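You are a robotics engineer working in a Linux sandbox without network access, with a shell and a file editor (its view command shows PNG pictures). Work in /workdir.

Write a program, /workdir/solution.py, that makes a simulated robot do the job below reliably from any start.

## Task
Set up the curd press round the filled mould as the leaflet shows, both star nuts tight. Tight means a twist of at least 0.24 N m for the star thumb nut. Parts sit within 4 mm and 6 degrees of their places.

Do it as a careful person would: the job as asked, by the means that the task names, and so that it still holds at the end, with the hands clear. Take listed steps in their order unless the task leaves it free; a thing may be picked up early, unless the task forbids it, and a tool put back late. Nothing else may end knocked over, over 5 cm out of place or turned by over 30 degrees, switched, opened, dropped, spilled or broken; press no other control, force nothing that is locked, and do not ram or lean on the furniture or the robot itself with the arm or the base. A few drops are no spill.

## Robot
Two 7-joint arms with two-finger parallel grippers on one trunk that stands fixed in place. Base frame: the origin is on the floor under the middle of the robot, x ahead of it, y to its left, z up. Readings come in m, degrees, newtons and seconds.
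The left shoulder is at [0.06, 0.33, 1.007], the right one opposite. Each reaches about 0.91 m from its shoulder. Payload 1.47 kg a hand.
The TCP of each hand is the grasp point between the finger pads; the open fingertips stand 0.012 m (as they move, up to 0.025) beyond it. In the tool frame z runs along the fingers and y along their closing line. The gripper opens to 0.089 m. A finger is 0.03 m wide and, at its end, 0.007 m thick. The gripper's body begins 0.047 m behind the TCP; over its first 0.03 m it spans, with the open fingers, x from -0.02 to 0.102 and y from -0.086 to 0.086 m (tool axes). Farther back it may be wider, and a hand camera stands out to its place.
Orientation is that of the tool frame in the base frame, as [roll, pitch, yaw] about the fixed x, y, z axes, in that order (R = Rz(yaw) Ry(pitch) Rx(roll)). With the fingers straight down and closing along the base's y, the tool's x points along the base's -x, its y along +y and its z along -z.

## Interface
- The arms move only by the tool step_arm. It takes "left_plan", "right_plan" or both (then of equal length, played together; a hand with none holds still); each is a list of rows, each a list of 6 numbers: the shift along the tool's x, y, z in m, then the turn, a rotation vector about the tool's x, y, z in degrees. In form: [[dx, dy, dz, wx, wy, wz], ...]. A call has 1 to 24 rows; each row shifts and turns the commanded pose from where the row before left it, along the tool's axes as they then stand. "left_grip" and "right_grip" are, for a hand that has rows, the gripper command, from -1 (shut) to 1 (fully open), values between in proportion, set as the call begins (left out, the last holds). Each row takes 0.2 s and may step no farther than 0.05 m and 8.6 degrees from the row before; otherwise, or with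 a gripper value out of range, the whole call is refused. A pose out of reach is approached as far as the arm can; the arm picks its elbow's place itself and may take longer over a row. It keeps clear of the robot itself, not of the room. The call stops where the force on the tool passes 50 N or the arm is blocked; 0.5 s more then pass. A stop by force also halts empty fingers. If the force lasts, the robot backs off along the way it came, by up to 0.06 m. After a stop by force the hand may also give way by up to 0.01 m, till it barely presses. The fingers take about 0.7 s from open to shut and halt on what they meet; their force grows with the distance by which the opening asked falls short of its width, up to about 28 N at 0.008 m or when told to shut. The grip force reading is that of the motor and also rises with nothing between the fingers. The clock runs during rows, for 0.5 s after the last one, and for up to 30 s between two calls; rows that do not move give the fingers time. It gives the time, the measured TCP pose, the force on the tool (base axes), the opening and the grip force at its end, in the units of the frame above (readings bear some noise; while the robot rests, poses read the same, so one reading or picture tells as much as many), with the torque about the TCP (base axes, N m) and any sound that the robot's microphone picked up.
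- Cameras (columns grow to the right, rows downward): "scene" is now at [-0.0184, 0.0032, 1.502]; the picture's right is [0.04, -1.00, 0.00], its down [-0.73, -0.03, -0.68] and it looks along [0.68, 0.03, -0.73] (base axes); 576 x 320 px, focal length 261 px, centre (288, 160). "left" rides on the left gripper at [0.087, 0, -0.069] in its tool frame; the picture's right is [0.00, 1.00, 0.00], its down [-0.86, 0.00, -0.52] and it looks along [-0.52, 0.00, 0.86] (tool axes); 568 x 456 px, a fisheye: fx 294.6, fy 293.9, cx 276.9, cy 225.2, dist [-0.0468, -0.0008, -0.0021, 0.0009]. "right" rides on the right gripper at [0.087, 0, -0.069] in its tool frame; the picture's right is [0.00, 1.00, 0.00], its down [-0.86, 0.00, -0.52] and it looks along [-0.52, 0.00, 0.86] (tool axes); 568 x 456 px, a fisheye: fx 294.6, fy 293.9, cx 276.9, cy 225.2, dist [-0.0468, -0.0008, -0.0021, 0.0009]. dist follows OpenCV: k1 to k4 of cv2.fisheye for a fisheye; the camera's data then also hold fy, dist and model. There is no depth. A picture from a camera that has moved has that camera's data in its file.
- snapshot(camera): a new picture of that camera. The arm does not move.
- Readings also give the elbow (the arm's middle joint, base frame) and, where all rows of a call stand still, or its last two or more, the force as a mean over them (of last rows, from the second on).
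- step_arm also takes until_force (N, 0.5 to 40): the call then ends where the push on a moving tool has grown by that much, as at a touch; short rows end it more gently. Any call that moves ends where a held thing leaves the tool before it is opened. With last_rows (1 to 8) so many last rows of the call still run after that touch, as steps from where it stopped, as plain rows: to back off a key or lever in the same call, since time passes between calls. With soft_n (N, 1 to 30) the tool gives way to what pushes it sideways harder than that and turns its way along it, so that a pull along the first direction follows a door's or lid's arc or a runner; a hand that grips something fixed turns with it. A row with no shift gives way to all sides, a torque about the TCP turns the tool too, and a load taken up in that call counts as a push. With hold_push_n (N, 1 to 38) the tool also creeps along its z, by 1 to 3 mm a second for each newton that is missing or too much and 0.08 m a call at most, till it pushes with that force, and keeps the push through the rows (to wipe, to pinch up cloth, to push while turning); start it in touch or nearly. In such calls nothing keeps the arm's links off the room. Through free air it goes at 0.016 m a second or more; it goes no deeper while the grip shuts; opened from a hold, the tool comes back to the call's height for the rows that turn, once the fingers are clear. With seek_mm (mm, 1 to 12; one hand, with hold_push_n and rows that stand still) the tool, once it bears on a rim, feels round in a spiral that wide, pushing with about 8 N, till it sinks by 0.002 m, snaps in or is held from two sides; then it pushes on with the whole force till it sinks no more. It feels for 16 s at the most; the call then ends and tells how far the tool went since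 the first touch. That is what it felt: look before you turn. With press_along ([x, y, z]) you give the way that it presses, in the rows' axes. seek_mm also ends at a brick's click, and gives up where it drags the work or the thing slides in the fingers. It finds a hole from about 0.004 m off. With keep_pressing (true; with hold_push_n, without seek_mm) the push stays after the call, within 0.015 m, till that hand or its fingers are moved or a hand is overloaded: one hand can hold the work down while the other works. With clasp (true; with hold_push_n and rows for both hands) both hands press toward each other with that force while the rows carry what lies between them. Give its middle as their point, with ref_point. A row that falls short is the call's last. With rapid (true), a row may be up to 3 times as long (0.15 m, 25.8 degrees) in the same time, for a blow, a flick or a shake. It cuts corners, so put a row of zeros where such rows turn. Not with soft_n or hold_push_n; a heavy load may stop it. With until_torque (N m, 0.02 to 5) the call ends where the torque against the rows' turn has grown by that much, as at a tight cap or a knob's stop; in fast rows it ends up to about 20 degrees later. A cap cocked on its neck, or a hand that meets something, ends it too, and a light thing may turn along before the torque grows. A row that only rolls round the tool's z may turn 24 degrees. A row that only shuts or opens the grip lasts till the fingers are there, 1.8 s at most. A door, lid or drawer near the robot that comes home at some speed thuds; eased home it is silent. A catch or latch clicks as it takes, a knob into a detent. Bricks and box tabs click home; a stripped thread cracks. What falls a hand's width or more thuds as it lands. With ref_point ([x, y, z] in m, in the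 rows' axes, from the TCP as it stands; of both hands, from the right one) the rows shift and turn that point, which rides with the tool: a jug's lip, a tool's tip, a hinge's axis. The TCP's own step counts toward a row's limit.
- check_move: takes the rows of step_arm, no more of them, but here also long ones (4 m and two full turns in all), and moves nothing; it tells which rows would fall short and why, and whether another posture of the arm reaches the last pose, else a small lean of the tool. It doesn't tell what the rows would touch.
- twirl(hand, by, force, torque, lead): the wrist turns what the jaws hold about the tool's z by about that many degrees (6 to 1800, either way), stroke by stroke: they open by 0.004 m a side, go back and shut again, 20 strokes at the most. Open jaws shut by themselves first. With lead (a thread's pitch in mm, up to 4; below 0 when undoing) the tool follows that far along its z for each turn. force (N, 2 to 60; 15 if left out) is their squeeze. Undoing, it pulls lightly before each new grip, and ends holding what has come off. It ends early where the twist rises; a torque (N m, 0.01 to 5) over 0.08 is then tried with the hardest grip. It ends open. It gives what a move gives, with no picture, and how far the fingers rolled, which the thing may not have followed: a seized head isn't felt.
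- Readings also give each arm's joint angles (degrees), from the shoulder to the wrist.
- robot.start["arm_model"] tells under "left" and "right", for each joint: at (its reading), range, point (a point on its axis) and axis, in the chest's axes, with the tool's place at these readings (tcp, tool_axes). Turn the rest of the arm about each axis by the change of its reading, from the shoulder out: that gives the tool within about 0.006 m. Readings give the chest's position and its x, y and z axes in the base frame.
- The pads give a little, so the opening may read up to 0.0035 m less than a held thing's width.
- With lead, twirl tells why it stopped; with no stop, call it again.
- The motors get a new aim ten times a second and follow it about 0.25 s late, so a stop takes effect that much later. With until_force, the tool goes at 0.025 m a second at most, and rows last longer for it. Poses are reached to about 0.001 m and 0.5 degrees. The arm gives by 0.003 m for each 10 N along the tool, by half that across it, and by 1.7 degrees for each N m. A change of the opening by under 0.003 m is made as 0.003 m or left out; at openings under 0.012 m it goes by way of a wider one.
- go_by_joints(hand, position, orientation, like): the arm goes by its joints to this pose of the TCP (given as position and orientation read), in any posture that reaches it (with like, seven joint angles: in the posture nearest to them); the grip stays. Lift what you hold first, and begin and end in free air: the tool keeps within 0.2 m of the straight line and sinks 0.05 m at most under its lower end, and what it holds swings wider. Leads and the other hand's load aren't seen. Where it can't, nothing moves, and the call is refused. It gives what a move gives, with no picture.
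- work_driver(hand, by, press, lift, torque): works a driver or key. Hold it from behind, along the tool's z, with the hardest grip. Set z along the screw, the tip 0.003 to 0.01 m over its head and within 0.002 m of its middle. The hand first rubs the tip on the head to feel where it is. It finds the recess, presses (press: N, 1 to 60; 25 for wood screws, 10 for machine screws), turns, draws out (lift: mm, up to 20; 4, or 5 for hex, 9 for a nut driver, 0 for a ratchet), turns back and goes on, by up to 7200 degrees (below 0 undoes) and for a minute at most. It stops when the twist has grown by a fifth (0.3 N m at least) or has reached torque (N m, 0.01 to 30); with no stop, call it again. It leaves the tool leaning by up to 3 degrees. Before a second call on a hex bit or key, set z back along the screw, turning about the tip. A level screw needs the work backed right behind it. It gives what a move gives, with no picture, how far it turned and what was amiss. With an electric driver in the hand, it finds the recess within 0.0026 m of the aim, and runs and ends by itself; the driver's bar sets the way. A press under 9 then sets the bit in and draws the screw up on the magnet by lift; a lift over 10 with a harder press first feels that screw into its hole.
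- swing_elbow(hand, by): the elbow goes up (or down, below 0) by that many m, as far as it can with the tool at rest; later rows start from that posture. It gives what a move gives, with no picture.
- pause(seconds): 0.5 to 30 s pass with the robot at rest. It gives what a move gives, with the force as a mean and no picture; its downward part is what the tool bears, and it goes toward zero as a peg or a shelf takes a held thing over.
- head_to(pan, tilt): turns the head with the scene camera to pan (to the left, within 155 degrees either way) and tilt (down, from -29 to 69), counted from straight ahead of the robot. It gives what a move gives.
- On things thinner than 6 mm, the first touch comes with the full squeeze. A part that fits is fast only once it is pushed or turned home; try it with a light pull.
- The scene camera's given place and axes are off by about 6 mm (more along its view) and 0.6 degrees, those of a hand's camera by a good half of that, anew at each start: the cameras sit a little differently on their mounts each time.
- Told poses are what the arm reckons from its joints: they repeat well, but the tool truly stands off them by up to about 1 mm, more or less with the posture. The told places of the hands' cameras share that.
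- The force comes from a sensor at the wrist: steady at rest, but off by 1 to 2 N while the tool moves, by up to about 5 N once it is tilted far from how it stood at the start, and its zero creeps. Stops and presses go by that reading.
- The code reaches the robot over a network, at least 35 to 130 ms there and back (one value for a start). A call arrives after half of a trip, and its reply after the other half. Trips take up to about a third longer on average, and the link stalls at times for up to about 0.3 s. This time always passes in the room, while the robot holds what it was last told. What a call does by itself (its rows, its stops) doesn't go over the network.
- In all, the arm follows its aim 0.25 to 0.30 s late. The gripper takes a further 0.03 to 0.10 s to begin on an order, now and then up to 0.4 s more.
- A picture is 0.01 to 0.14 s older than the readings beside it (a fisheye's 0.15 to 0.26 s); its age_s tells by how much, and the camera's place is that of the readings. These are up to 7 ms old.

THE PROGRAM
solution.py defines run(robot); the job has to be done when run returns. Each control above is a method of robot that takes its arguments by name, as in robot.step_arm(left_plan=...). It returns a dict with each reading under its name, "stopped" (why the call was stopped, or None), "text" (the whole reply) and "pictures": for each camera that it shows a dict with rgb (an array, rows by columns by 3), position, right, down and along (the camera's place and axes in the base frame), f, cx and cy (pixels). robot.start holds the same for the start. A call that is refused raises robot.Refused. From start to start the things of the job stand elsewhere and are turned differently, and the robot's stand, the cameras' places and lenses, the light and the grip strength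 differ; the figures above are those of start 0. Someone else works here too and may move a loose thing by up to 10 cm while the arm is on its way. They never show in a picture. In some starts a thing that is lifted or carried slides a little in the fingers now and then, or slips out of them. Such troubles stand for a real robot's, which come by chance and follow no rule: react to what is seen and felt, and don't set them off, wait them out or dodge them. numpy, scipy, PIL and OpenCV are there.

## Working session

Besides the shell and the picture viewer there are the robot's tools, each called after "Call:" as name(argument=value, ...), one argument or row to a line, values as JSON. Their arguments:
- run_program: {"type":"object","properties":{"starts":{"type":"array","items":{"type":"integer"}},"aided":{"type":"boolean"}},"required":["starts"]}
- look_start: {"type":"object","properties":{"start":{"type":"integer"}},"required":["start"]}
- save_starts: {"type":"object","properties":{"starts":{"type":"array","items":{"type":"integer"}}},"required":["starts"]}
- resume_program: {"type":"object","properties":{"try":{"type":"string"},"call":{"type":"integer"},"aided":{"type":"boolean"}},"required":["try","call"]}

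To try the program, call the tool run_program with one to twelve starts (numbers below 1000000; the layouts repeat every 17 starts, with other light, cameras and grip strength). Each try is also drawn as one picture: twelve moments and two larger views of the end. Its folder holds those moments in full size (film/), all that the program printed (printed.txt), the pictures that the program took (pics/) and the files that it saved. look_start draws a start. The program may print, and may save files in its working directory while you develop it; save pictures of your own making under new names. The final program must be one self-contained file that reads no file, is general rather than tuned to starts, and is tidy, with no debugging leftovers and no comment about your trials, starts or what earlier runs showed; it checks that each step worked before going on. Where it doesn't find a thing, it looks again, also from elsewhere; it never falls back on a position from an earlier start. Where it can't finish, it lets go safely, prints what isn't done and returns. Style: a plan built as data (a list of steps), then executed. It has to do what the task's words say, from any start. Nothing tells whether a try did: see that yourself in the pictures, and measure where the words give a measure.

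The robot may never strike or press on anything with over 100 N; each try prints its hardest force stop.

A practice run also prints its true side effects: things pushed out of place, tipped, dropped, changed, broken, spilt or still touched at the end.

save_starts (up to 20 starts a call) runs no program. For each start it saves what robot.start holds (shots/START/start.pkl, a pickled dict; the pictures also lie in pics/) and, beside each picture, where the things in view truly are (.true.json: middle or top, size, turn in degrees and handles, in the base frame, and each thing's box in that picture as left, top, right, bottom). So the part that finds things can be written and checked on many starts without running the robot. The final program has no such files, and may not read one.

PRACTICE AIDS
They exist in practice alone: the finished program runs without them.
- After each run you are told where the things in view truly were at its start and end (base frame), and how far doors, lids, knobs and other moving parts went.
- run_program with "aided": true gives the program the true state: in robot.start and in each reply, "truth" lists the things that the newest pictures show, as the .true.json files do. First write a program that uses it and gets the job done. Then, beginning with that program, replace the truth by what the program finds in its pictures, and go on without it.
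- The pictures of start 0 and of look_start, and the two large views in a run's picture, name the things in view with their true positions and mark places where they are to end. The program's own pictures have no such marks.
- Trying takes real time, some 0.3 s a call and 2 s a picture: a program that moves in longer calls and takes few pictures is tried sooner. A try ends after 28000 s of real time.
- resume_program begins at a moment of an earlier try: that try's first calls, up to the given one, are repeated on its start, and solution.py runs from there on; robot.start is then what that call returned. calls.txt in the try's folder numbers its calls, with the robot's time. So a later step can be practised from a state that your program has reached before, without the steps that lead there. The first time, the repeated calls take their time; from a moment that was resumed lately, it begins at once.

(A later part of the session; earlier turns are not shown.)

```bash
cd /workdir && ./lg 021_start3 "== 6" 75 | grep -v " found [^c]"; echo;  ./lg 021_start2 "== 7" 30
```

```text
 327 530.5 == 6 put the block over the follower's knob
 328 536.0 UNFOLD right [115.3, 23.2, -153.2, 116.7, 10.3, 84.4, -41.1]
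 345 562.1 examined 3 block [0.6075 -0.4306 0.7775] t20@-93 [[-1.5 -0.4 -0.5] t22] like 0.62
 345 562.1 take right [0.607 -0.437 0.798 -74.255 1.515 6.582] -> [0.718 -0.045 0.895 6.345 20. -0.] fall 0
 356 585.2 held block [0.6054 -0.4269 0.82] t23@-90 [[0.6 -3.1 2.] t22] w 0.0413 d [-4.1 -0.1 0.4] [0.3 -3.3 0.1] m 0.66
 361 595.9 held block [0.7236 -0.0458 0.9089] t1@-148 [[0.4 -0.2 3.1] t0] w 0.0413 d [1.7 -0.3 1.2] [0.1 0.2 0.] m 0.81
 364 598.5 held block [0.7192 -0.0445 0.91] t0@74 [[-0.2 0.5 3.] t1] w 0.0413 d [0.2 0. -0.2] [0. 0.1 0.] m 0.80
 365 603.1 release block [0.72 -0.0449 0.872] t0@104 [[-1. 0.9 41.] t1] rel [-0.1 -0.6 90.7]
 373 614.7 TROUBLE the right hand was stopped: the arm fell short
 385 631.2 examined 3 block [0.721 -0.0446 0.8743] t0@0 [[-1. -0.4 0.7] t0] like 0.77
 393 644.1 review block [0.7201 -0.044 0.8735] t3@-36 [[-0.1 -1. 1.5] t0] rel [1. 0.7 92.2]
 393 644.1 == 7 put the cross bar over the rods
 406 662.4 examined 3 bar [0.6662 -0.2276 0.782] t0@0 y-0.1 [[-1.2 -0.4 0.] t0 y0.0] like 0.88
 406 662.4 take right [0.64 -0.228 0.803 -0.051 15. -0.] -> [0.709 -0.068 0.925 66.191 15. -0.] fall 0
 420 684.5 held bar [0.6659 -0.2279 0.8266] t0@-3 y-0.3 [[-0.9 -0.1 0.4] t0 y0.0] w 0.0319 d [-0.9 -0.4 -0.5] [-0. -0.3 0.1] m 0.92
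 424 692.0 held bar [0.7212 -0.0449 0.9642] t3@64 y66.1 [[-3.2 -1.1 -1.2] t2 y66.0] w 0.0319 d [0.6 1.9 2.8] [0.1 -3.1 -0.2] m 0.83
 427 700.7 stop r [0.7085 -0.0691 0.9274] F [0.8, -0.3, 0.2] T [0.03, 0.12, 0.04] w 0.0319 force
 427 700.7 release bar [0.7212 -0.044 0.9061] t0@-149 y66.5 [[-3.2 -2. 56.9] t2 y66.0] rel [0.1 -0.5 136.3]
 437 714.2 review bar [0.7203 -0.044 0.9075] t2@5 y66.5 [[-1.3 -1. -2.5] t0 y66.0] rel [-0.9 0.9 137.7]
 437 714.2 == 8 put a collar on the first rod
 497 815.2 UNFOLD right [-150.8, 31.7, 136.3, 115.7, -21.9, 88.7, -9.1]
 698 1148.3 examined 3 collar [0.5453 -0.3105 0.7707] t14@33 [[-0.3 -0.5 -2.7] t0] like 0.46
 698 1148.3 take right [0.545 -0.312 0.798 41.011 25.925 2.726] -> [0.756 0.042 0.946 46.404 40. -0.] fall 0
 710 1168.7 held collar [0.5448 -0.3122 0.8172] t15@33 [[-0.8 2.2 -4.2] t1] w 0.0187 d [-0.9 0.7 -0.9] [0.1 -1.1 0.1] m 0.53
 712 1172.0 stop r [0.5767 -0.2353 0.9246] F [1.4, -0.4, 0.1] T [0.04, 0.16, 0.07] w 0.0 the held thing left the tool
 713 1173.6 TROUBLE the collar slipped out of the fingers
 714 1176.2 UNFOLD right [-129.0, 47.7, 128.0, 114.6, -36.0, 97.5, 4.5]
 745 1229.3 examined 3 collar [0.5368 -0.2399 0.7716] t90@16 [[-0.8 -1.1 -1.6] t90] like 0.43
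 745 1229.3 take left [0.513 -0.245 0.783 -155.275 -39.328 12.973] -> [0.754 0.057 0.945 -53.596 50. -0.] fall 0
 759 1256.7 held collar [0.5381 -0.2397 0.8147] t95@16 [[-1.1 -1.3 0.3] t90] w 0.0192 d [-0.3 0.8 0.1] [-0.2 5.2 -0.2] m 0.62
 765 1270.6 held collar [0.7608 0.0484 0.9662] t179@99 [[1.2 0.6 0.8] t175] w 0.0192 d [-0.4 0.4 -0.5] [0. -0.5 0.] m 0.51
 770 1277.5 stop l [0.7547 0.0552 0.9701] F [-0.2, -0.9, 0.5] T [0.19, 0.14, 0.01] w 0.0187 force
 771 1278.6 stop l [0.7547 0.0552 0.9702] F [-0.1, -0.8, 0.3] T [0.14, 0.1, 0.02] w 0.0187 force
 772 1284.0 stop l [0.754 0.0558 0.9401] F [0.5, -0.8, 2.1] T [0.17, 0.09, 0.04] w 0.0187 it sank and bears again, or is held from two sides
 772 1284.0 release collar [0.7585 0.0469 0.9147] t179@-51 [[3.5 2.1 52.3] t175] rel [99.6 0.9 160.8]
 782 1296.2 review collar [0.759 0.0475 0.9146] t179@-138 [[-0. -0.5 -0.6] t175] rel [101. -0.4 160.7]
 782 1296.2 == 9 put a collar on the second rod
 783 1300.7 UNFOLD left [-144.4, 35.6, 132.7, 115.8, -25.3, 89.9, -5.8]
 801 1332.1 examined 3 collar [0.5452 -0.1635 0.7707] t17@29 [[-0.2 -0.5 -2.7] t0] like 0.49
 801 1332.1 MAKE WAY
 801 1332.1 TROUBLE the collar can't be taken as it lies
 814 1366.4 examined 3 collar [0.5448 -0.1616 0.768] t0@0 [[0.2 -2.4 0.] t0] like 0.45
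 814 1366.4 MAKE WAY
 814 1366.4 TROUBLE the collar can't be taken as it lies
 828 1405.3 examined 3 collar [0.5454 -0.1641 0.7707] t17@29 [[-0.4 0.1 -2.7] t0] like 0.46
 828 1405.3 MAKE WAY
 828 1405.3 TROUBLE the collar can't be taken as it lies
 830 1426.2 UNFOLD right [-125.7, 50.4, 127.6, 113.9, -38.5, 100.0, 7.2]
 847 1453.1 examined 3 collar [0.5438 -0.1622 0.77] t15@-22 [[1.2 -1.8 -2.] t0] like 0.47
 847 1453.1 MAKE WAY
 847 1453.1 TROUBLE the collar can't be taken as it lies
 860 1487.2 examined 3 collar [0.5453 -0.162 0.7702] t14@146 [[-0.3 -2. -2.2] t0] like 0.43
 860 1487.2 MAKE WAY
 860 1487.2 TROUBLE the collar can't be taken as it lies
 873 1521.0 examined 3 collar [0.5448 -0.161 0.768] t0@0 [[0.2 -3. 0.] t0] like 0.45
 873 1521.0 MAKE WAY
 873 1521.0 TROUBLE the collar can't be taken as it lies
 875 1543.4 UNFOLD right [-141.7, 37.7, 131.8, 115.9, -27.2, 91.0, -3.7]
 893 1575.4 examined 3 collar [0.5463 -0.1619 0.768] t0@0 [[-1.3 -2.1 0.] t0] like 0.43
 893 1575.4 MAKE WAY
 893 1575.4 TROUBLE the collar can't be taken as it lies
 893 1575.4 TROUBLE the collar can't be taken as it lies
 895 1595.0 END cpu 280

 361 556.3 == 7 put the cross bar over the rods
 362 561.4 UNFOLD right [-148.4, 34.0, 134.7, 116.4, -23.1, 89.1, -7.5]
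 377 584.5 examined 3 bar [0.6635 -0.2284 0.782] t0@0 y-0.1 [[1.5 0.4 0.] t0 y0.0] like 0.84
 377 584.5 take right [0.663 -0.228 0.803 -0.09 15. -0.] -> [0.682 -0.023 0.926 1.278 15. -0.] fall 0
 388 603.2 held bar [0.6642 -0.2279 0.8265] t0@2 y-0.2 [[0.8 -0.1 -0.5] t0 y0.0] w 0.0318 d [-0.3 -0.4 -0.2] [-0. -0.2 0.1] m 0.92
 389 605.1 stop r [0.6638 -0.2289 0.8983] F [-0.3, 0.2, 0.0] T [-0.07, -0.05, -0.04] w 0.0 the held thing left the tool
 390 606.6 TROUBLE the bar slipped out of the fingers
 402 620.1 examined 3 bar [0.6636 -0.2287 0.782] t0@0 y-0.6 [[1.4 -0.3 0.] t0 y-1.0] like 0.85
 402 620.1 take right [0.663 -0.229 0.803 -0.636 15. -0.] -> [0.682 -0.023 0.926 1.278 15. -0.] fall 0
 412 638.8 held bar [0.6639 -0.229 0.8258] t1@171 y-0.7 [[1.1 0. 1.2] t0 y-1.0] w 0.0318 d [0.4 0.2 0.] [-0.1 0.8 0.2] m 0.89
 417 645.2 held bar [0.6833 -0.023 0.9676] t0@4 y1.2 [[1.7 -0. 0.4] t1 y1.0] w 0.0318 d [-0.1 0. -0.2] [-0. -0.4 0.1] m 0.85
 422 651.5 stop r [0.6832 -0.0207 0.9757] F [-1.0, -0.3, 1.1] T [-0.05, -0.23, -0.05] w 0.0318 force
 423 652.7 stop r [0.683 -0.0207 0.9753] F [-0.6, 0.0, 0.2] T [-0.07, -0.1, 0.03] w 0.0318 force
 424 665.5 stop r [0.6825 -0.022 0.9246] F [0.2, 0.0, 0.8] T [-0.02, -0.06, 0.0] w 0.0318 it sank and bears again, or is held from two sides
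 424 665.5 release bar [0.6827 -0.0222 0.9042] t2@4 y1.2 [[2.3 -0.8 63.8] t1 y1.0] rel [-1.5 -0.5 133.3]
 434 678.1 review bar [0.684 -0.0218 0.9045] t2@-45 y1.1 [[0. -0.2 0.5] t0 y1.0] rel [-0. -0. 133.6]
 434 678.1 == 8 put a collar on the first rod
 449 701.1 examined 3 collar [0.5559 -0.1497 0.7714] t14@-22 [[1.1 -0.3 -3.4] t0] like 0.57
 449 701.1 take left [0.554 -0.149 0.795 -21.527 25.789 -0.] -> [0.776 -0.018 0.945 -8.72 40. -0.] fall 0.0
 462 730.4 held collar [0.5549 -0.1491 0.8133] t15@-22 [[2.1 -0.9 -1.3] t0] w 0.0196 d [-2.6 0.1 2.7] [0.1 -0.7 0.1] m 0.54
 466 738.4 held collar [0.7835 -0.0185 0.9671] t0@-50 [[2.5 -1.5 -0.1] t15] w 0.0196 d [-0.2 -0.5 -0.2] [-0.1 -0.4 -0.1] m 0.58
 469 742.5 stop l [0.7753 -0.0196 0.9821] F [-0.4, 0.2, 1.0] T [0.03, 0.03, 0.02] w 0.0196 force
 470 743.7 stop l [0.7751 -0.0197 0.9821] F [-0.2, -0.1, 1.1] T [0.08, 0.06, 0.05] w 0.0196 force
 471 753.7 stop l [0.7759 -0.0171 0.9416] F [-0.2, 0.1, 1.7] T [0.02, 0.04, 0.03] w 0.0189 it sank and bears again, or is held from two sides
 471 753.7 release collar [0.7842 -0.0186 0.9155] t1@129 [[1.8 -1.4 51.5] t15] rel [100.1 1.4 146.8]
 481 766.0 review collar [0.7857 -0.0189 0.9122] t1@-29 [[-0.7 -1.1 1.8] t5] rel [100.8 0.7 143.5]
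 481 766.0 == 9 put a collar on the second rod
 482 772.2 UNFOLD left [-134.1, 43.4, 129.1, 115.2, -32.3, 94.5, 1.1]
 500 798.5 examined 3 collar [0.5487 -0.0448 0.768] t3@-144 [[0.3 -0.2 -0.] t0] like 0.72
 500 798.5 MAKE WAY
```

```bash
cd /workdir && ls && wc -l src/*.py && cat src/a_geometry.py src/b_shapes.py
```

```text
build.sh
cal
cam0.py
col.pkl
dbg.py
dev.py
ed.py
h.py
kin.py
lg
lib0.py
lib1.py
mont.py
o1.txt
o2.txt
pics
plot.py
q.py
q2.py
runs
short.py
shots
solution.py
src
start0
t.py
t2.py
truth.py
v
  108 src/a_geometry.py
  201 src/b_shapes.py
  294 src/c_vision.py
  188 src/d_scene.py
  251 src/e_planning.py
  122 src/f_hands.py
  455 src/g_job.py
 1619 total
"""Sets up the curd press round the filled mould and tightens both star nuts.

The parts are found by fitting their outlines to the hand cameras' pictures. For each part a grasp
is sought that reaches, and keeps clear of everything, both where it lies and where it goes.
Lengths are in m and angles in degrees; a pose is a 4 x 4 matrix in the base frame.
"""
import contextlib
import copy
import itertools
from dataclasses import dataclass, replace
from functools import cached_property

import cv2
import numpy as np
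from scipy.sparse.csgraph import dijkstra
from scipy.spatial.transform import Rotation

# ---------------------------------------------------------------- geometry

UP = np.array([0.0, 0.0, 1.0])
norm = np.linalg.norm


class Trouble(Exception):
    """A move or a look did not work out; the step may be tried again."""


def turn(vector):
    return Rotation.from_rotvec(np.array(vector, float), degrees=True).as_matrix()


def turn_of(matrix):
    return Rotation.from_matrix(matrix[..., :3, :3]).as_rotvec(degrees=True)


def wrap(angle):
    return (angle + 180) % 360 - 180


def toward(angle):
    angle = np.radians(angle)
    return np.stack([np.cos(angle), np.sin(angle), 0 * angle], -1)


def bearing(vector):
    return np.degrees(np.arctan2(vector[..., 1], vector[..., 0]))


def angle_between(a, b):
    return np.degrees(np.arctan2(norm(np.cross(a, b), axis=-1), (a * b).sum(-1)))


def across(vector, axis):
    """The direction of the part of a vector that is square to a unit axis."""
    square = vector - axis * (vector * axis).sum(-1, keepdims=True)
    return square / (norm(square, axis=-1, keepdims=True) + 1e-12)


def pose(position=(0, 0, 0), axes=np.eye(3)):
    position = np.asarray(position, float)
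    result = np.zeros(np.broadcast_shapes(position.shape[:-1], axes.shape[:-2]) + (4, 4))
    result[..., :3, :3], result[..., :3, 3], result[..., 3, 3] = axes, position, 1
    return result


def upright(position, yaw=0.0):
    return pose(position, turn(np.multiply.outer(yaw, UP)))


def shifted(frame, shift):
    return pose(frame[..., :3, 3] + shift, frame[..., :3, :3])


def turned(frame, vector, pivot):
    axes = turn(vector)
    return pose(pivot - axes @ pivot, axes) @ frame


def inverse(frame):
    return np.linalg.inv(frame)


def carry(frame, points):
    """Points given in a frame, in the axes that the frame is given in."""
    points = np.asarray(points, float)
    if points.ndim == 1:
        return frame[..., :3, :3] @ points + frame[..., :3, 3]
    return points @ np.swapaxes(frame[..., :3, :3], -1, -2) + frame[..., None, :3, 3]


def lattice(xs, ys, z):
    return np.stack(np.broadcast_arrays(xs[:, None], ys, z), -1)


def tool_at(station):
    """The tool's pose at a station: x, y, z, the heading of the camera's side, tilt toward it and roll."""
    station = np.asarray(station, float)
    angles = (station[..., 3:] * [1, -1, 1] + [0, 0, 180]).reshape(-1, 3)
    axes = Rotation.from_euler("ZYX", angles, degrees=True).as_matrix()
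    return pose(station[..., :3], axes.reshape(station.shape[:-1] + (3, 3)))


def station_of(tool):
    tilt = np.degrees(np.arcsin(np.clip(tool[..., 2, 0], -1, 1)))
    roll = np.degrees(np.arctan2(-tool[..., 2, 1], -tool[..., 2, 2]))
    return np.concatenate([tool[..., :3, 3], np.stack([bearing(tool[..., :3, 0]), tilt, roll], -1)], -1)


# ---------------------------------------------------------------- shapes

TABLE_TOP = 0.75
BOARD_TOP = 0.761
ROD_OFFSET, ROD_TOP = 0.1, 0.186
FULL_OPENING = 0.089


@dataclass(frozen=True)
class Prism:
    """An upright prism with a rounded rectangle as its section, hollow if it has a wall.

    The letters of edges name those that show in pictures: T and B the outer top and bottom,
    t and b the inner top and bottom, S the sides.
    """
    half_x: float
    half_y: float
    bottom: float
    top: float
    edges: str = "TBS"
    corner: float = 0.0
    wall: float = 1.0
    at: tuple = (0.0, 0.0)
    lobes: float = 0.0
    solid: bool = True

    def outline(self, inset, height):
        """Points round the section at a height, and tangents as long as the points' spacing."""
        corner = max(self.corner - inset, 0)
        half = np.array([self.half_x - inset, self.half_y - inset, 0])
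        points, tangents = [], []
        for side in range(4):
            out, along = toward(90 * side), toward(90 * side + 90)
            straight = abs(half @ along) - corner
            count = int(round(2 * straight / max(0.004, half.max() / 20)))
            steps = straight * (2 * np.arange(count) + 1 - count) / max(count, 1)
            points.append(out * abs(half @ out) + np.outer(steps, along))
            tangents.append(np.tile(along * 2 * straight / max(count, 1), (count, 1)))
            count = 14 if self.lobes else int(np.ceil(min(14, 2 + corner / 0.0028))) * (corner > 0)
            angles = 90 * (side + (np.arange(count) + 0.5) / max(count, 1))
            wave = np.radians(7 * angles)[:, None]
            radius = corner + self.lobes * (np.cos(wave) - 1)
            tangent = radius * toward(angles + 90) - 7 * self.lobes * np.sin(wave) * toward(angles)
            points.append((half - corner) * (out + along) + radius * toward(angles))
            tangents.append(tangent * np.pi / 2 / max(count, 1))
        return np.vstack(points) + [*self.at, height], np.vstack(tangents)


def disc(radius, bottom, top, edges="TBS", **more):
    return Prism(radius, radius, bottom, top, edges, corner=radius, **more)


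def mirrored(x, y):
    return sorted({(i * x, j * y) for i in (-1, 1) for j in (-1, 1)})


class Shape:
    """Prisms in a part's own frame, whose origin is in the middle of its underside.

    It looks the same after a turn by period (0: by any angle). One that tumbles may be met in any
    attitude; one that is reversible serves either way up. Beyond sure_reach, a search in a single
    picture may take one of its edges for another.
    """

    def __init__(self, colour, *prisms, period=0.0, tumbles=False, reversible=False, sure_reach=0.009):
        self.colour, self.prisms, self.period = colour, prisms, period
        self.tumbles, self.reversible, self.sure_reach = tumbles, reversible, sure_reach
        self.height = max(prism.top for prism in prisms)
        outlines = [prism.outline(prism.wall if edge in "tb" else 0, prism.top if edge in "Tt" else prism.bottom)
                    for prism in prisms for edge in prism.edges if edge != "S"]
        self.points, self.tangents = (np.vstack(column) for column in zip(*outlines))
        self.rims = np.vstack([prism.outline(0, height)[0] for prism in prisms for height in (prism.bottom, prism.top)])
        self.radius = norm(self.rims[:, :2], axis=1).max()
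        solids = np.array([[*p.at, p.half_x, p.half_y, p.corner, p.wall, p.bottom, p.top] for p in prisms if p.solid])
        self.at, self.half = solids[:, :2], solids[:, 2:4]
        self.corner, self.wall, self.bottom, self.top = solids[:, 4:].T
        self.bound = np.hypot(self.radius, self.height / 2)
        spread = np.random.default_rng(0).uniform([-1, -1, 0], 1, (9000, 3)) * [self.radius, self.radius, self.height]
        self.core = spread[self.distance(spread) < -0.001][:150]
        self.flip = pose(UP * self.height, turn([180, 0, 0]))

    def section(self, offset, prism=slice(None)):
        """Signed distance from the outside of each prism's section, or of one."""
        corner = self.corner[prism]
        x, y = (np.abs(offset[..., i]) - self.half[prism, i] + corner for i in (0, 1))
        return np.hypot(np.maximum(x, 0), np.maximum(y, 0)) + np.minimum(np.maximum(x, y), 0) - corner

    def distance(self, points):
        across = self.section(points[..., None, :2] - self.at)
        across = np.maximum(across, -across - self.wall)
        along = np.maximum(self.bottom - points[..., 2:], points[..., 2:] - self.top)
        outside = np.hypot(np.maximum(across, 0), np.maximum(along, 0))
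        return (outside + np.minimum(np.maximum(across, along), 0)).min(-1)

    def hides(self, points, eye, slack=0.0003):
        """Which points have some of this shape between them and the eye."""
        ray = eye - points
        rise = np.where(np.abs(ray[:, 2:]) < 1e-9, 1e-9, ray[:, 2:])
        low, high = (self.bottom + slack - points[:, 2:]) / rise, (self.top - slack - points[:, 2:]) / rise
        first, last = np.maximum(np.minimum(low, high), 0), np.minimum(np.maximum(low, high), 1)
        offset, run = points[:, None, :2] - self.at, ray[:, None, :2]
        nearest = -(offset * run / self.half ** 2).sum(-1) / ((run / self.half) ** 2).sum(-1).clip(1e-12)
        a, b, c = (self.section(offset + run * t[..., None]) for t in (first, last, np.clip(nearest, first, last)))
        enters, meets_wall = np.minimum(np.minimum(a, b), c) < -slack, np.maximum(a, b) > slack - self.wall
        return ((first < last) & enters & meets_wall).any(1)

    def edges(self, eye):
        """All edge points and tangents, with the sides of round prisms as seen from the eye."""
        points, tangents = [self.points], [self.tangents]
        for prism in self.prisms:
            offset = eye - [*prism.at, eye[2]]
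            if "S" in prism.edges and prism.corner == prism.half_x and norm(offset) > 1.2 * prism.corner:
                angles = bearing(offset) + np.degrees(np.arccos(prism.corner / norm(offset))) * np.array([-1, 1])
                heights = np.linspace(prism.bottom, prism.top, int(min(20, 3 + (prism.top - prism.bottom) / 0.003)))[1:-1]
                side = prism.corner * toward(angles)[:, None] + [*prism.at, 0] + np.outer(heights, UP)
                points.append(side.reshape(-1, 3))
                tangents.append(np.tile(UP * (heights[0] - prism.bottom), (2 * len(heights), 1)))
        return np.vstack(points), np.vstack(tangents)


SHAPES = {
    "board": Shape("buff", Prism(0.165, 0.395, 0, 0.011, "T"),
                   *[Prism(0.005, 0.026, 0.011, 0.023, "", at=(x, -0.209)) for x in (-0.095, 0.025)],
                   *[disc(0.0035, 0.011, 0.021, "", at=(-0.135, y)) for y in (-0.28, -0.35)], period=180),
    "base": Shape("red wood", Prism(0.1243, 0.0794, 0, 0.028, "T"),
                  *[disc(0.004, 0.028, ROD_TOP, "TS", at=at) for at in mirrored(ROD_OFFSET, 0)],
                  *[disc(0.007, 0.028, 0.034, "T", at=at) for at in mirrored(ROD_OFFSET, 0)],
                  *[disc(0.003, 0.028, 0.036, "T", at=at) for at in mirrored(0.076, 0.035) + mirrored(0.04, 0.066)],
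                  period=180),
    "tray": Shape("white", Prism(0.0696, 0.0596, 0, 0.0152, "Tt", corner=0.005, wall=0.0029),
                  Prism(0.067, 0.057, 0, 0.004, ""),
                  *[disc(0.0025, 0.004, 0.0115, "TBS", at=at) for at in mirrored(0.038, 0.038)], period=180, sure_reach=0.001),
    "stand": Shape("green", disc(0.0493, 0, 0.022, "TBtS", wall=0.0053), disc(0.044, 0, 0.0075, ""),
                   *[disc(radius, 0, 0.0075, "Tt", wall=0.0026, solid=False) for radius in (0.019, 0.029, 0.039)], tumbles=True),
    "mould": Shape("white", disc(0.0425, 0, 0.065, "TBtS", wall=0.003), disc(0.0395, 0, 0.0435, "T")),
    "follower": Shape("blue", disc(0.038, 0, 0.01), disc(0.0107, 0.01, 0.034), tumbles=True),
    "block": Shape("pale wood", disc(0.0208, 0, 0.028, "BbS", wall=0.008), disc(0.0208, 0.028, 0.042, "TS"), tumbles=True),
    "bar": Shape("pale wood", Prism(0.12, 0.016, 0, 0.018, "TB"),
                 *[disc(0.0053, 0, 0.018, "T", at=at, solid=False) for at in mirrored(ROD_OFFSET, 0)],
                 period=180, reversible=True),
    "collar": Shape("brass", disc(0.009, 0, 0.014, "TBtbS", wall=0.0042), tumbles=True, reversible=True),
    "nut": Shape("black", disc(0.009, 0, 0.006, "B"), disc(0.0173, 0.006, 0.018, ""),
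                 disc(0.0185, 0.006, 0.018, "TB", lobes=0.0012, solid=False),
                 disc(0.004, 0, 0.018, "TB", solid=False), period=360 / 7, tumbles=True),
}


@dataclass(eq=False)
class Part:
    kind: str
    pose: np.ndarray
    seated: bool = False

    @property
    def shape(self):
        return SHAPES[self.kind]

    @property
    def middle(self):
        return carry(self.pose, UP * self.shape.height / 2)

    @property
    def tilt(self):
        return angle_between(self.pose[:3, 2], UP)

    def distance(self, points):
        return self.shape.distance(carry(inverse(self.pose), points))

    def hides(self, points, eye):
        back = inverse(self.pose)
        return self.shape.hides(carry(back, points), carry(back, eye))


def finger_reach(opening):
    """How far the fingertips stand beyond the TCP."""
    return np.sqrt(0.0567 ** 2 - ((opening - 0.0165) / 2) ** 2) - 0.0313


def finger_balls(opening):
    """The fingers, their links and the gripper's front as balls (x, y, z, radius) in the tool frame."""
    half, tip = opening / 2, finger_reach(opening)
    knuckle = np.array([0, 0.043 + 0.37 * opening, -0.043 - 0.2 * opening - 1.8 * opening ** 2, 0.011])
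    root = np.array([0, half + 0.008, tip - 0.05, 0.012])
    side = [(x, half + 0.0035, tip - back, 0.0035) for x in np.linspace(-0.0115, 0.0115, 5) for back in (0.0035, 0.009)]
    side += [(x, half + 0.0035, tip - back, 0.0035) for x in (-0.0115, 0.0115) for back in (0.016, 0.023, 0.03, 0.037)]
    side += [(x, half + 0.0065, tip - back, 0.0065) for x in (-0.004, 0.004) for back in (0.016, 0.025, 0.034)]
    side += [root, (root + knuckle) / 2, knuckle, (0, 0.03, -0.07, 0.023)]
    side += [(x, y, -0.057, 0.01) for x in (-0.013, 0.013) for y in (0.008, 0.024, 0.04)]
    return np.vstack([side, np.array(side) * [1, -1, 1, 1]])


BODY_BALLS = np.array([(0, 0, -0.07, 0.023), (0, 0.022, -0.1, 0.03), (0, -0.022, -0.1, 0.03),
                       (0, 0.012, -0.135, 0.037), (0, -0.012, -0.135, 0.037), (0, 0, -0.18, 0.042), (0, 0, -0.24, 0.047),
                       (0.089, 0, -0.083, 0.021), (0.066, 0, -0.104, 0.01), (0.048, 0, -0.116, 0.01),
                       *[(-0.043, y, z, 0.015) for y in (-0.011, 0.011) for z in (-0.093, -0.112)]])


def hand_balls(opening):
    return np.vstack([finger_balls(opening), BODY_BALLS])
```

```bash
cd /workdir && cat src/c_vision.py
```

```text
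# ---------------------------------------------------------------- pictures and outline fitting

# Mean and spread of log(red / green), log(green / blue) and log brightness, measured from the board's own.
COLOURS = {
    "buff": [((0, 0, -0.05), (0.04, 0.04, 0.15))],
    "red wood": [((0.22, 0.04, -0.3), (0.11, 0.08, 0.3))],
    "pale wood": [((-0.05, 0.01, 0.3), (0.05, 0.04, 0.12)), ((0.01, 0.11, 0.08), (0.04, 0.05, 0.13)),
                  ((0.11, 0.22, -0.17), (0.05, 0.04, 0.15))],
    "brass": [((0.04, 0.38, -0.2), (0.08, 0.11, 0.3)), ((0.18, 0.68, -0.95), (0.1, 0.18, 0.35))],
    "green": [((-0.35, 0.08, -0.1), (0.09, 0.09, 0.3))],
    "blue": [((-0.47, -0.47, -0.05), (0.13, 0.11, 0.3))],
    "black": [((-0.11, -0.22, -1.1), (0.08, 0.09, 0.35))],
    "white": [((-0.13, -0.21, 0.3), (0.04, 0.07, 0.25))],
}

# How far a fit may be expected to shift (x, y, z) and turn (about x, y, z) a part.
LEVEL = (0.01, 0.01, 0, 0, 0, 5)
FREE = (0.01, 0.01, 0.004, 10, 10, 10)
IN_HAND = (0.002, 0.001, 0.0003, 0.7, 1, 0.7)


def shades(rgb):
    red, green, blue = np.moveaxis(np.log(rgb + 8), -1, 0)
    return np.stack([red - green, green - blue, (red + green + blue) / 3], -1)


def sample(image, pixels):
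    return cv2.remap(image, pixels.astype(np.float32), None, cv2.INTER_LINEAR, borderMode=cv2.BORDER_REPLICATE)


def contrast(slope):
    return slope ** 2 / (slope ** 2 + 6 ** 2)


class View:
    """A hand camera's picture, with the camera's pose put right by the correction of its mount."""

    def __init__(self, picture, tool, opening, mount):
        u, _, v = np.linalg.svd(np.array([picture["right"], picture["down"], picture["along"]], float).T)
        self.told, self.tool, self.opening = pose(picture["position"], u @ v), tool, opening
        self.camera = self.told @ mount
        self.focal = np.array([picture["f"], picture["fy"]])
        self.centre = np.array([picture["cx"], picture["cy"]])
        self.lens = np.r_[picture["dist"][::-1], 1]
        self.image = cv2.GaussianBlur(picture["rgb"].astype(np.float32), (0, 0), 0.7)
        self.board_shade = None

    @property
    def eye(self):
        return self.camera[:3, 3]

    @cached_property
    def grain(self):
        """The edges' strength and doubled direction at each pixel."""
        gx, gy = (cv2.Sobel(self.image, -1, i, 1 - i) / 8 for i in (1, 0))
        tensor = np.dstack([(gx * gx - gy * gy).sum(2), 2 * (gx * gy).sum(2)])
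        size = norm(tensor, axis=2, keepdims=True) + 1e-6
        return tensor / size * contrast(np.sqrt(size))

    @cached_property
    def colours(self):
        """For each colour, how likely each pixel is to have it."""
        picture = shades(self.image) - self.board_shade
        odds = {name: sum(np.exp(-(((picture - mean) / spread) ** 2).sum(2) / 2) / np.sqrt(spread.prod())
                          for mean, spread in np.float32(variants)) for name, variants in COLOURS.items()}
        total = sum(odds.values()) + 1e-4
        return {name: share / total for name, share in odds.items()}

    @cached_property
    def free(self):
        """The pixels that the hand leaves free."""
        rows, columns = np.indices(self.image.shape[:2])
        mask = self.frames(np.dstack([columns, rows])).astype(np.float32)
        balls = finger_balls(self.opening)
        centres = carry(self.tool, balls[:, :3])
        for pixel, size in zip(self.project(centres), (balls[:, 3] + 0.003) / norm(centres - self.eye, axis=1)):
            cv2.circle(mask, [int(value) for value in pixel], int(1.1 * size * self.focal[0]), 0, -1)
        return mask

    def balance(self, points, former):
        """Takes the commonest light shade at the points as the board's, or the former one if few of them show."""
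        pixels = self.project(points)[None]
        samples = shades(sample(self.image, pixels)[sample(self.free, pixels) > 0.5])
        self.board_shade = former
        if len(samples) > 60:
            alike = norm(samples[:, None, :2] - samples[::5, :2], axis=2) < 0.04
            lightness = np.exp(2 * np.minimum(samples[:, 2], np.percentile(samples[:, 2], 65)))
            self.board_shade = np.median(samples[alike[:, (lightness @ alike).argmax()]], 0)
        return self.board_shade

    def project(self, points):
        local = (points - self.eye) @ self.camera[:3, :3]
        off_axis = np.hypot(local[..., 0], local[..., 1]) + 1e-12
        angle = np.arctan2(off_axis, local[..., 2])
        scale = angle * np.polyval(self.lens, angle ** 2) / off_axis
        return local[..., :2] * scale[..., None] * self.focal + self.centre

    def frames(self, pixels):
        inside = (pixels > 5) & (pixels < [self.image.shape[1] - 6, self.centre[1] + 0.5 * self.focal[1]])
        return inside.all(-1) & (norm(pixels - self.centre, axis=-1) < 0.95 * self.focal[0])

    def sees(self, points, parts):
        """Which points are in the picture and hidden neither by the hand nor by a part."""
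        seen = self.frames(self.project(points))
        balls, ray = finger_balls(self.opening), points - self.eye
        centres, length = carry(self.tool, balls[:, :3]) - self.eye, norm(ray, axis=1, keepdims=True)
        along = ray @ centres.T / length
        passes = (centres ** 2).sum(1) - along ** 2 < (balls[:, 3] + 0.0015) ** 2
        seen &= ~(passes & (along < length + 0.002)).any(1)
        for part in parts:
            seen &= ~part.hides(points, self.eye)
        return seen

    def screens(self, part, others):
        """The parts that may stand between the eye and a part."""
        ray = self.eye - part.middle
        for other in others:
            offset = other.middle - part.middle
            gap = norm(offset - ray * np.clip(offset @ ray / (ray @ ray), 0, 1))
            if other is not part and gap < part.shape.bound + other.shape.bound:
                yield other

    def outline(self, part, others):
        """The points and tangents of the part's visible edges."""
        points, tangents = part.shape.edges(carry(inverse(part.pose), self.eye))
        points, tangents = carry(part.pose, points), tangents @ part.pose[:3, :3].T
        seen = self.sees(points, [part, *self.screens(part, others)])
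        return points[seen], tangents[seen]

    def trace(self, points, tangents):
        """Pixels of edge points, the edges' normals and lengths there, and how the pixels move with the points."""
        pixels = self.project(points)
        flow = (self.project(points[:, None] + 1e-5 * np.eye(3)) - pixels[:, None]) / 1e-5
        along = np.einsum("ni,nij->nj", tangents, flow)
        lengths = norm(along, axis=1).clip(1e-9)
        return pixels, along[:, ::-1] * [1, -1] / lengths[:, None], lengths, flow

    def agreement(self, pixels, normals):
        """How much of an edge with that normal the picture has at each pixel, from -1 to 1."""
        spot = np.clip(np.rint(pixels).astype(int), 0, np.array(self.image.shape[1::-1]) - 1)
        grain = self.grain[spot[..., 1], spot[..., 0]]
        return grain[..., 0] * (normals[:, 0] ** 2 - normals[:, 1] ** 2) + grain[..., 1] * 2 * normals.prod(1)

    def nearest_edges(self, pixels, normals, reach):
        """Distance along each normal to the likeliest edge within reach, and that edge's weight."""
        steps = np.arange(-2 * reach - 2, 2 * reach + 3) / 2
        line = pixels[:, None] + steps[:, None] * normals[:, None]
        aside = 0.8 * normals[:, None, ::-1] * [1, -1]
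        slope = norm(np.gradient(sample(self.image, line + aside) + sample(self.image, line - aside), axis=1), axis=2)
        before, here, after = slope[:, :-2], slope[:, 1:-1], slope[:, 2:]
        worth = ((here >= before) & (here > after)) * np.sqrt(here) * np.exp(-(steps[1:-1] / reach) ** 2)
        best = np.arange(len(pixels)), worth.argmax(1)
        fine = (before - after)[best] / np.minimum((before - 2 * here + after)[best], -1e-6) / 4
        return steps[1:-1][best[1]] + fine.clip(-0.5, 0.5), contrast(here[best]) * (worth[best] > 0)

    def equations(self, points, tangents, pivot, reach):
        """Weighted linear equations for the shift, and the turn about pivot, that put the points on edges."""
        if not len(points):
            return np.zeros((0, 7))
        pixels, normals, lengths, flow = self.trace(points, tangents)
        miss, weight = self.nearest_edges(pixels, normals, reach)
        pull = np.einsum("nij,nj->ni", flow, normals)
        weight = np.sqrt(weight * np.minimum(lengths / 4, 1) / (1 + (3 * miss / reach) ** 2))
        return np.c_[pull, np.radians(np.cross(points - pivot, pull)), miss] * weight[:, None]


def solve(equations, moved, freedom):
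    """The least squares step, given how far the unknowns have moved already and how far they may."""
    a, b = equations[:, :-1] * freedom, equations[:, -1]
    return freedom * np.linalg.solve(a.T @ a + np.eye(len(freedom)), a.T @ b - moved / np.maximum(freedom, 1e-12))


def nudged(frame, step, pivot):
    return shifted(turned(frame, step[3:], pivot), step[:3])


def match(part, views, others):
    """How well the part's outline agrees with the pictures (0 to 1), and for how many pixels it runs there."""
    total, length = 0, 15
    for view in views:
        pixels, normals, lengths, _ = view.trace(*view.outline(part, others))
        total, length = total + view.agreement(pixels, normals) @ lengths, length + lengths.sum()
    return total / length, length


def sweep(part, views, others, reach, turns=((0, 0, 0),), plane=np.eye(3)[:2], stride=1.3):
    """Moves the part to the best of all shifts in a plane, within reach, and of the given turns about its middle."""
    step = min(norm(view.eye - part.middle) / view.focal[0] for view in views) * stride
    line = np.arange(-int(reach / step), int(reach / step) + 1) * step
    shifts = lattice(line, line, 0).reshape(-1, 3)[:, :2] @ plane
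    shifts = shifts[norm(shifts, axis=1) <= reach]
    best = -np.inf, part.pose
    for vector in turns:
        trial = Part(part.kind, turned(part.pose, vector, part.middle))
        total, length = -norm(shifts, axis=1), 15
        for view in views:
            points, tangents = view.outline(trial, [other for other in others if other is not part])
            every = 1 + len(points) // 120
            pixels, normals, lengths, flow = view.trace(points[::every], tangents[::every] * every)
            total += view.agreement(pixels + np.tensordot(shifts, flow, (1, 1)), normals) @ lengths
            length += lengths.sum()
        if total.max() / length > best[0]:
            best = total.max() / length, shifted(trial.pose, shifts[total.argmax()])
    part.pose = best[1]
    return best[0]


def spins(part):
    """The turns about its own axis that a search for a roughly known part has to try."""
    period = part.shape.period
    return np.outer({0: [0], 180: np.arange(-3, 4, 1.5)}.get(period, np.arange(6) * period / 6), part.pose[:3, 2])


def fit(parts, views, others, freedom, reaches=(4, 3, 3, 2, 2), axes=np.eye(3)):
    """Refines the pose of parts that move as one, with their freedom given in the axes."""
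    moved, freedom, both = np.zeros(6), np.array(freedom), np.kron(np.eye(2), axes)
    for reach in reaches:
        pivot = parts[0].middle
        rows = np.vstack([view.equations(*view.outline(part, others), pivot, reach) for view in views for part in parts])
        step = solve(np.c_[rows[:, :6] @ both, rows[:, 6]], moved, freedom)
        for part in parts:
            part.pose = nudged(part.pose, both @ step, pivot)
        moved += step


def fit_held(part, view, others):
    """Fits the pose of a part that may have slid, swung or sagged in the fingers; of like fits the nearest wins."""
    closing, fits = view.tool[:3, 1], []
    ray = across(part.middle - view.eye, closing)
    axes, pads = np.c_[np.cross(closing, ray), closing, ray], carry(view.tool, (0, 0, finger_reach(view.opening) - 0.006))
    sag = np.cross(UP, part.middle - pads) * 45
    for swing, sags, drop in itertools.product((0, -5, 5, -11, 11), range(1 + (norm(sag) > 1)), (0, 0.004)):
        trial = Part(part.kind, shifted(turned(part.pose, swing * closing + sags * sag, pads), -UP * drop))
        turns = spins(trial) if part.kind == "nut" else [0 * UP]
        sweep(trial, [view], others, part.shape.sure_reach, turns, axes.T[:2] * [[1], [0.4]], stride=1)
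        fit([trial], [view], others, IN_HAND, axes=axes)
        change = norm(trial.middle - part.middle) / 0.001 + angle_between(trial.pose[:3, 2], part.pose[:3, 2])
        fits.append((match(trial, [view], others)[0] - 0.012 * change, trial.pose))
    part.pose = max(fits, key=lambda find: find[0])[1]


def finger_outline(view):
    """Points and tangents of the open fingers' outline as their own camera sees it."""
    half, tip = view.opening / 2, finger_reach(view.opening)
    lines = [((0.015, half + 0.007, tip - 0.006), (0.015, half + 0.007, tip - 0.03), 16),
             ((0.0135, half + 0.003, tip - 0.0008), (0.0135, half + 0.006, tip - 0.0008), 4),
             ((0.009, half, tip - 0.001), (-0.009, half, tip - 0.001), 12),
             ((-0.014, half, tip - 0.006), (-0.014, half, tip - 0.028), 12)]
    points = np.vstack([np.linspace(*line) for line in lines])
    tangents = np.vstack([np.tile(np.subtract(b, a) / n, (n, 1)) for a, b, n in lines])
    points, tangents = (np.vstack([rows, rows * [1, -1, 1]]) for rows in (points, tangents))
    return carry(view.tool, points), tangents @ view.tool[:3, :3].T


def spot_fingers(views):
    """A view that shows the dark fingers clearly, with the camera shifted so that they are where it shows them."""
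    clear = copy.copy(views[0])
    clear.image = np.max([view.image for view in views], 0)
    points, tangents = finger_outline(clear)
    across, along = np.arange(-0.012, 0.0121, 0.0008), np.arange(-0.018, 0.0181, 0.0012)
    shifts = np.array(list(itertools.product(across, across, along))) @ clear.camera[:3, :3].T
    normals = clear.trace(points, tangents)[1]
    scores = [clear.agreement(clear.project(points - chunk[:, None]), normals).mean(1) for chunk in np.array_split(shifts, 30)]
    clear.camera = shifted(clear.camera, shifts[np.concatenate(scores).argmax()])
    return clear


def calibrate(fingers, views, parts):
    """The correction of a camera's mount that fits its pictures to the fingers and to parts that lie level."""
    parts = [copy.copy(part) for part in parts]
    mount = inverse(fingers.told) @ fingers.camera
    freedom = np.r_[0.01, 0.01, 0.01, [0.5 if parts else 0.1] * 2, 0.4, np.tile(LEVEL, len(parts))]
    moved = np.zeros(len(freedom))
    for reach in (4, 4, 3, 3, 2, 2):
        blocks = []
        for view, index in [(fingers, -1), *itertools.product(views, range(len(parts)))]:
            view.camera = view.told @ mount
            outline = finger_outline(view) if index < 0 else view.outline(parts[index], parts)
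            rows = view.equations(*outline, view.eye, reach) * (3 if index < 0 else 1)
            block = np.zeros((len(rows), len(freedom) + 1))
            block[:, :6], block[:, -1] = -rows[:, :6] @ np.kron(np.eye(2), view.camera[:3, :3]), rows[:, 6]
            if index >= 0:
                rows[:, 3:6] += np.radians(np.cross(view.eye - parts[index].middle, rows[:, :3]))
                block[:, 6 * index + 6:6 * index + 12] = rows[:, :6]
            blocks.append(block)
        step = solve(np.vstack(blocks), moved, freedom)
        mount, moved = mount @ pose(step[:3], turn(step[3:6])), moved + step
        for part, own in zip(parts, step[6:].reshape(-1, 6)):
            part.pose = nudged(part.pose, own, part.middle)
    for view in (fingers, *views):
        view.camera = view.told @ mount
    return mount
```

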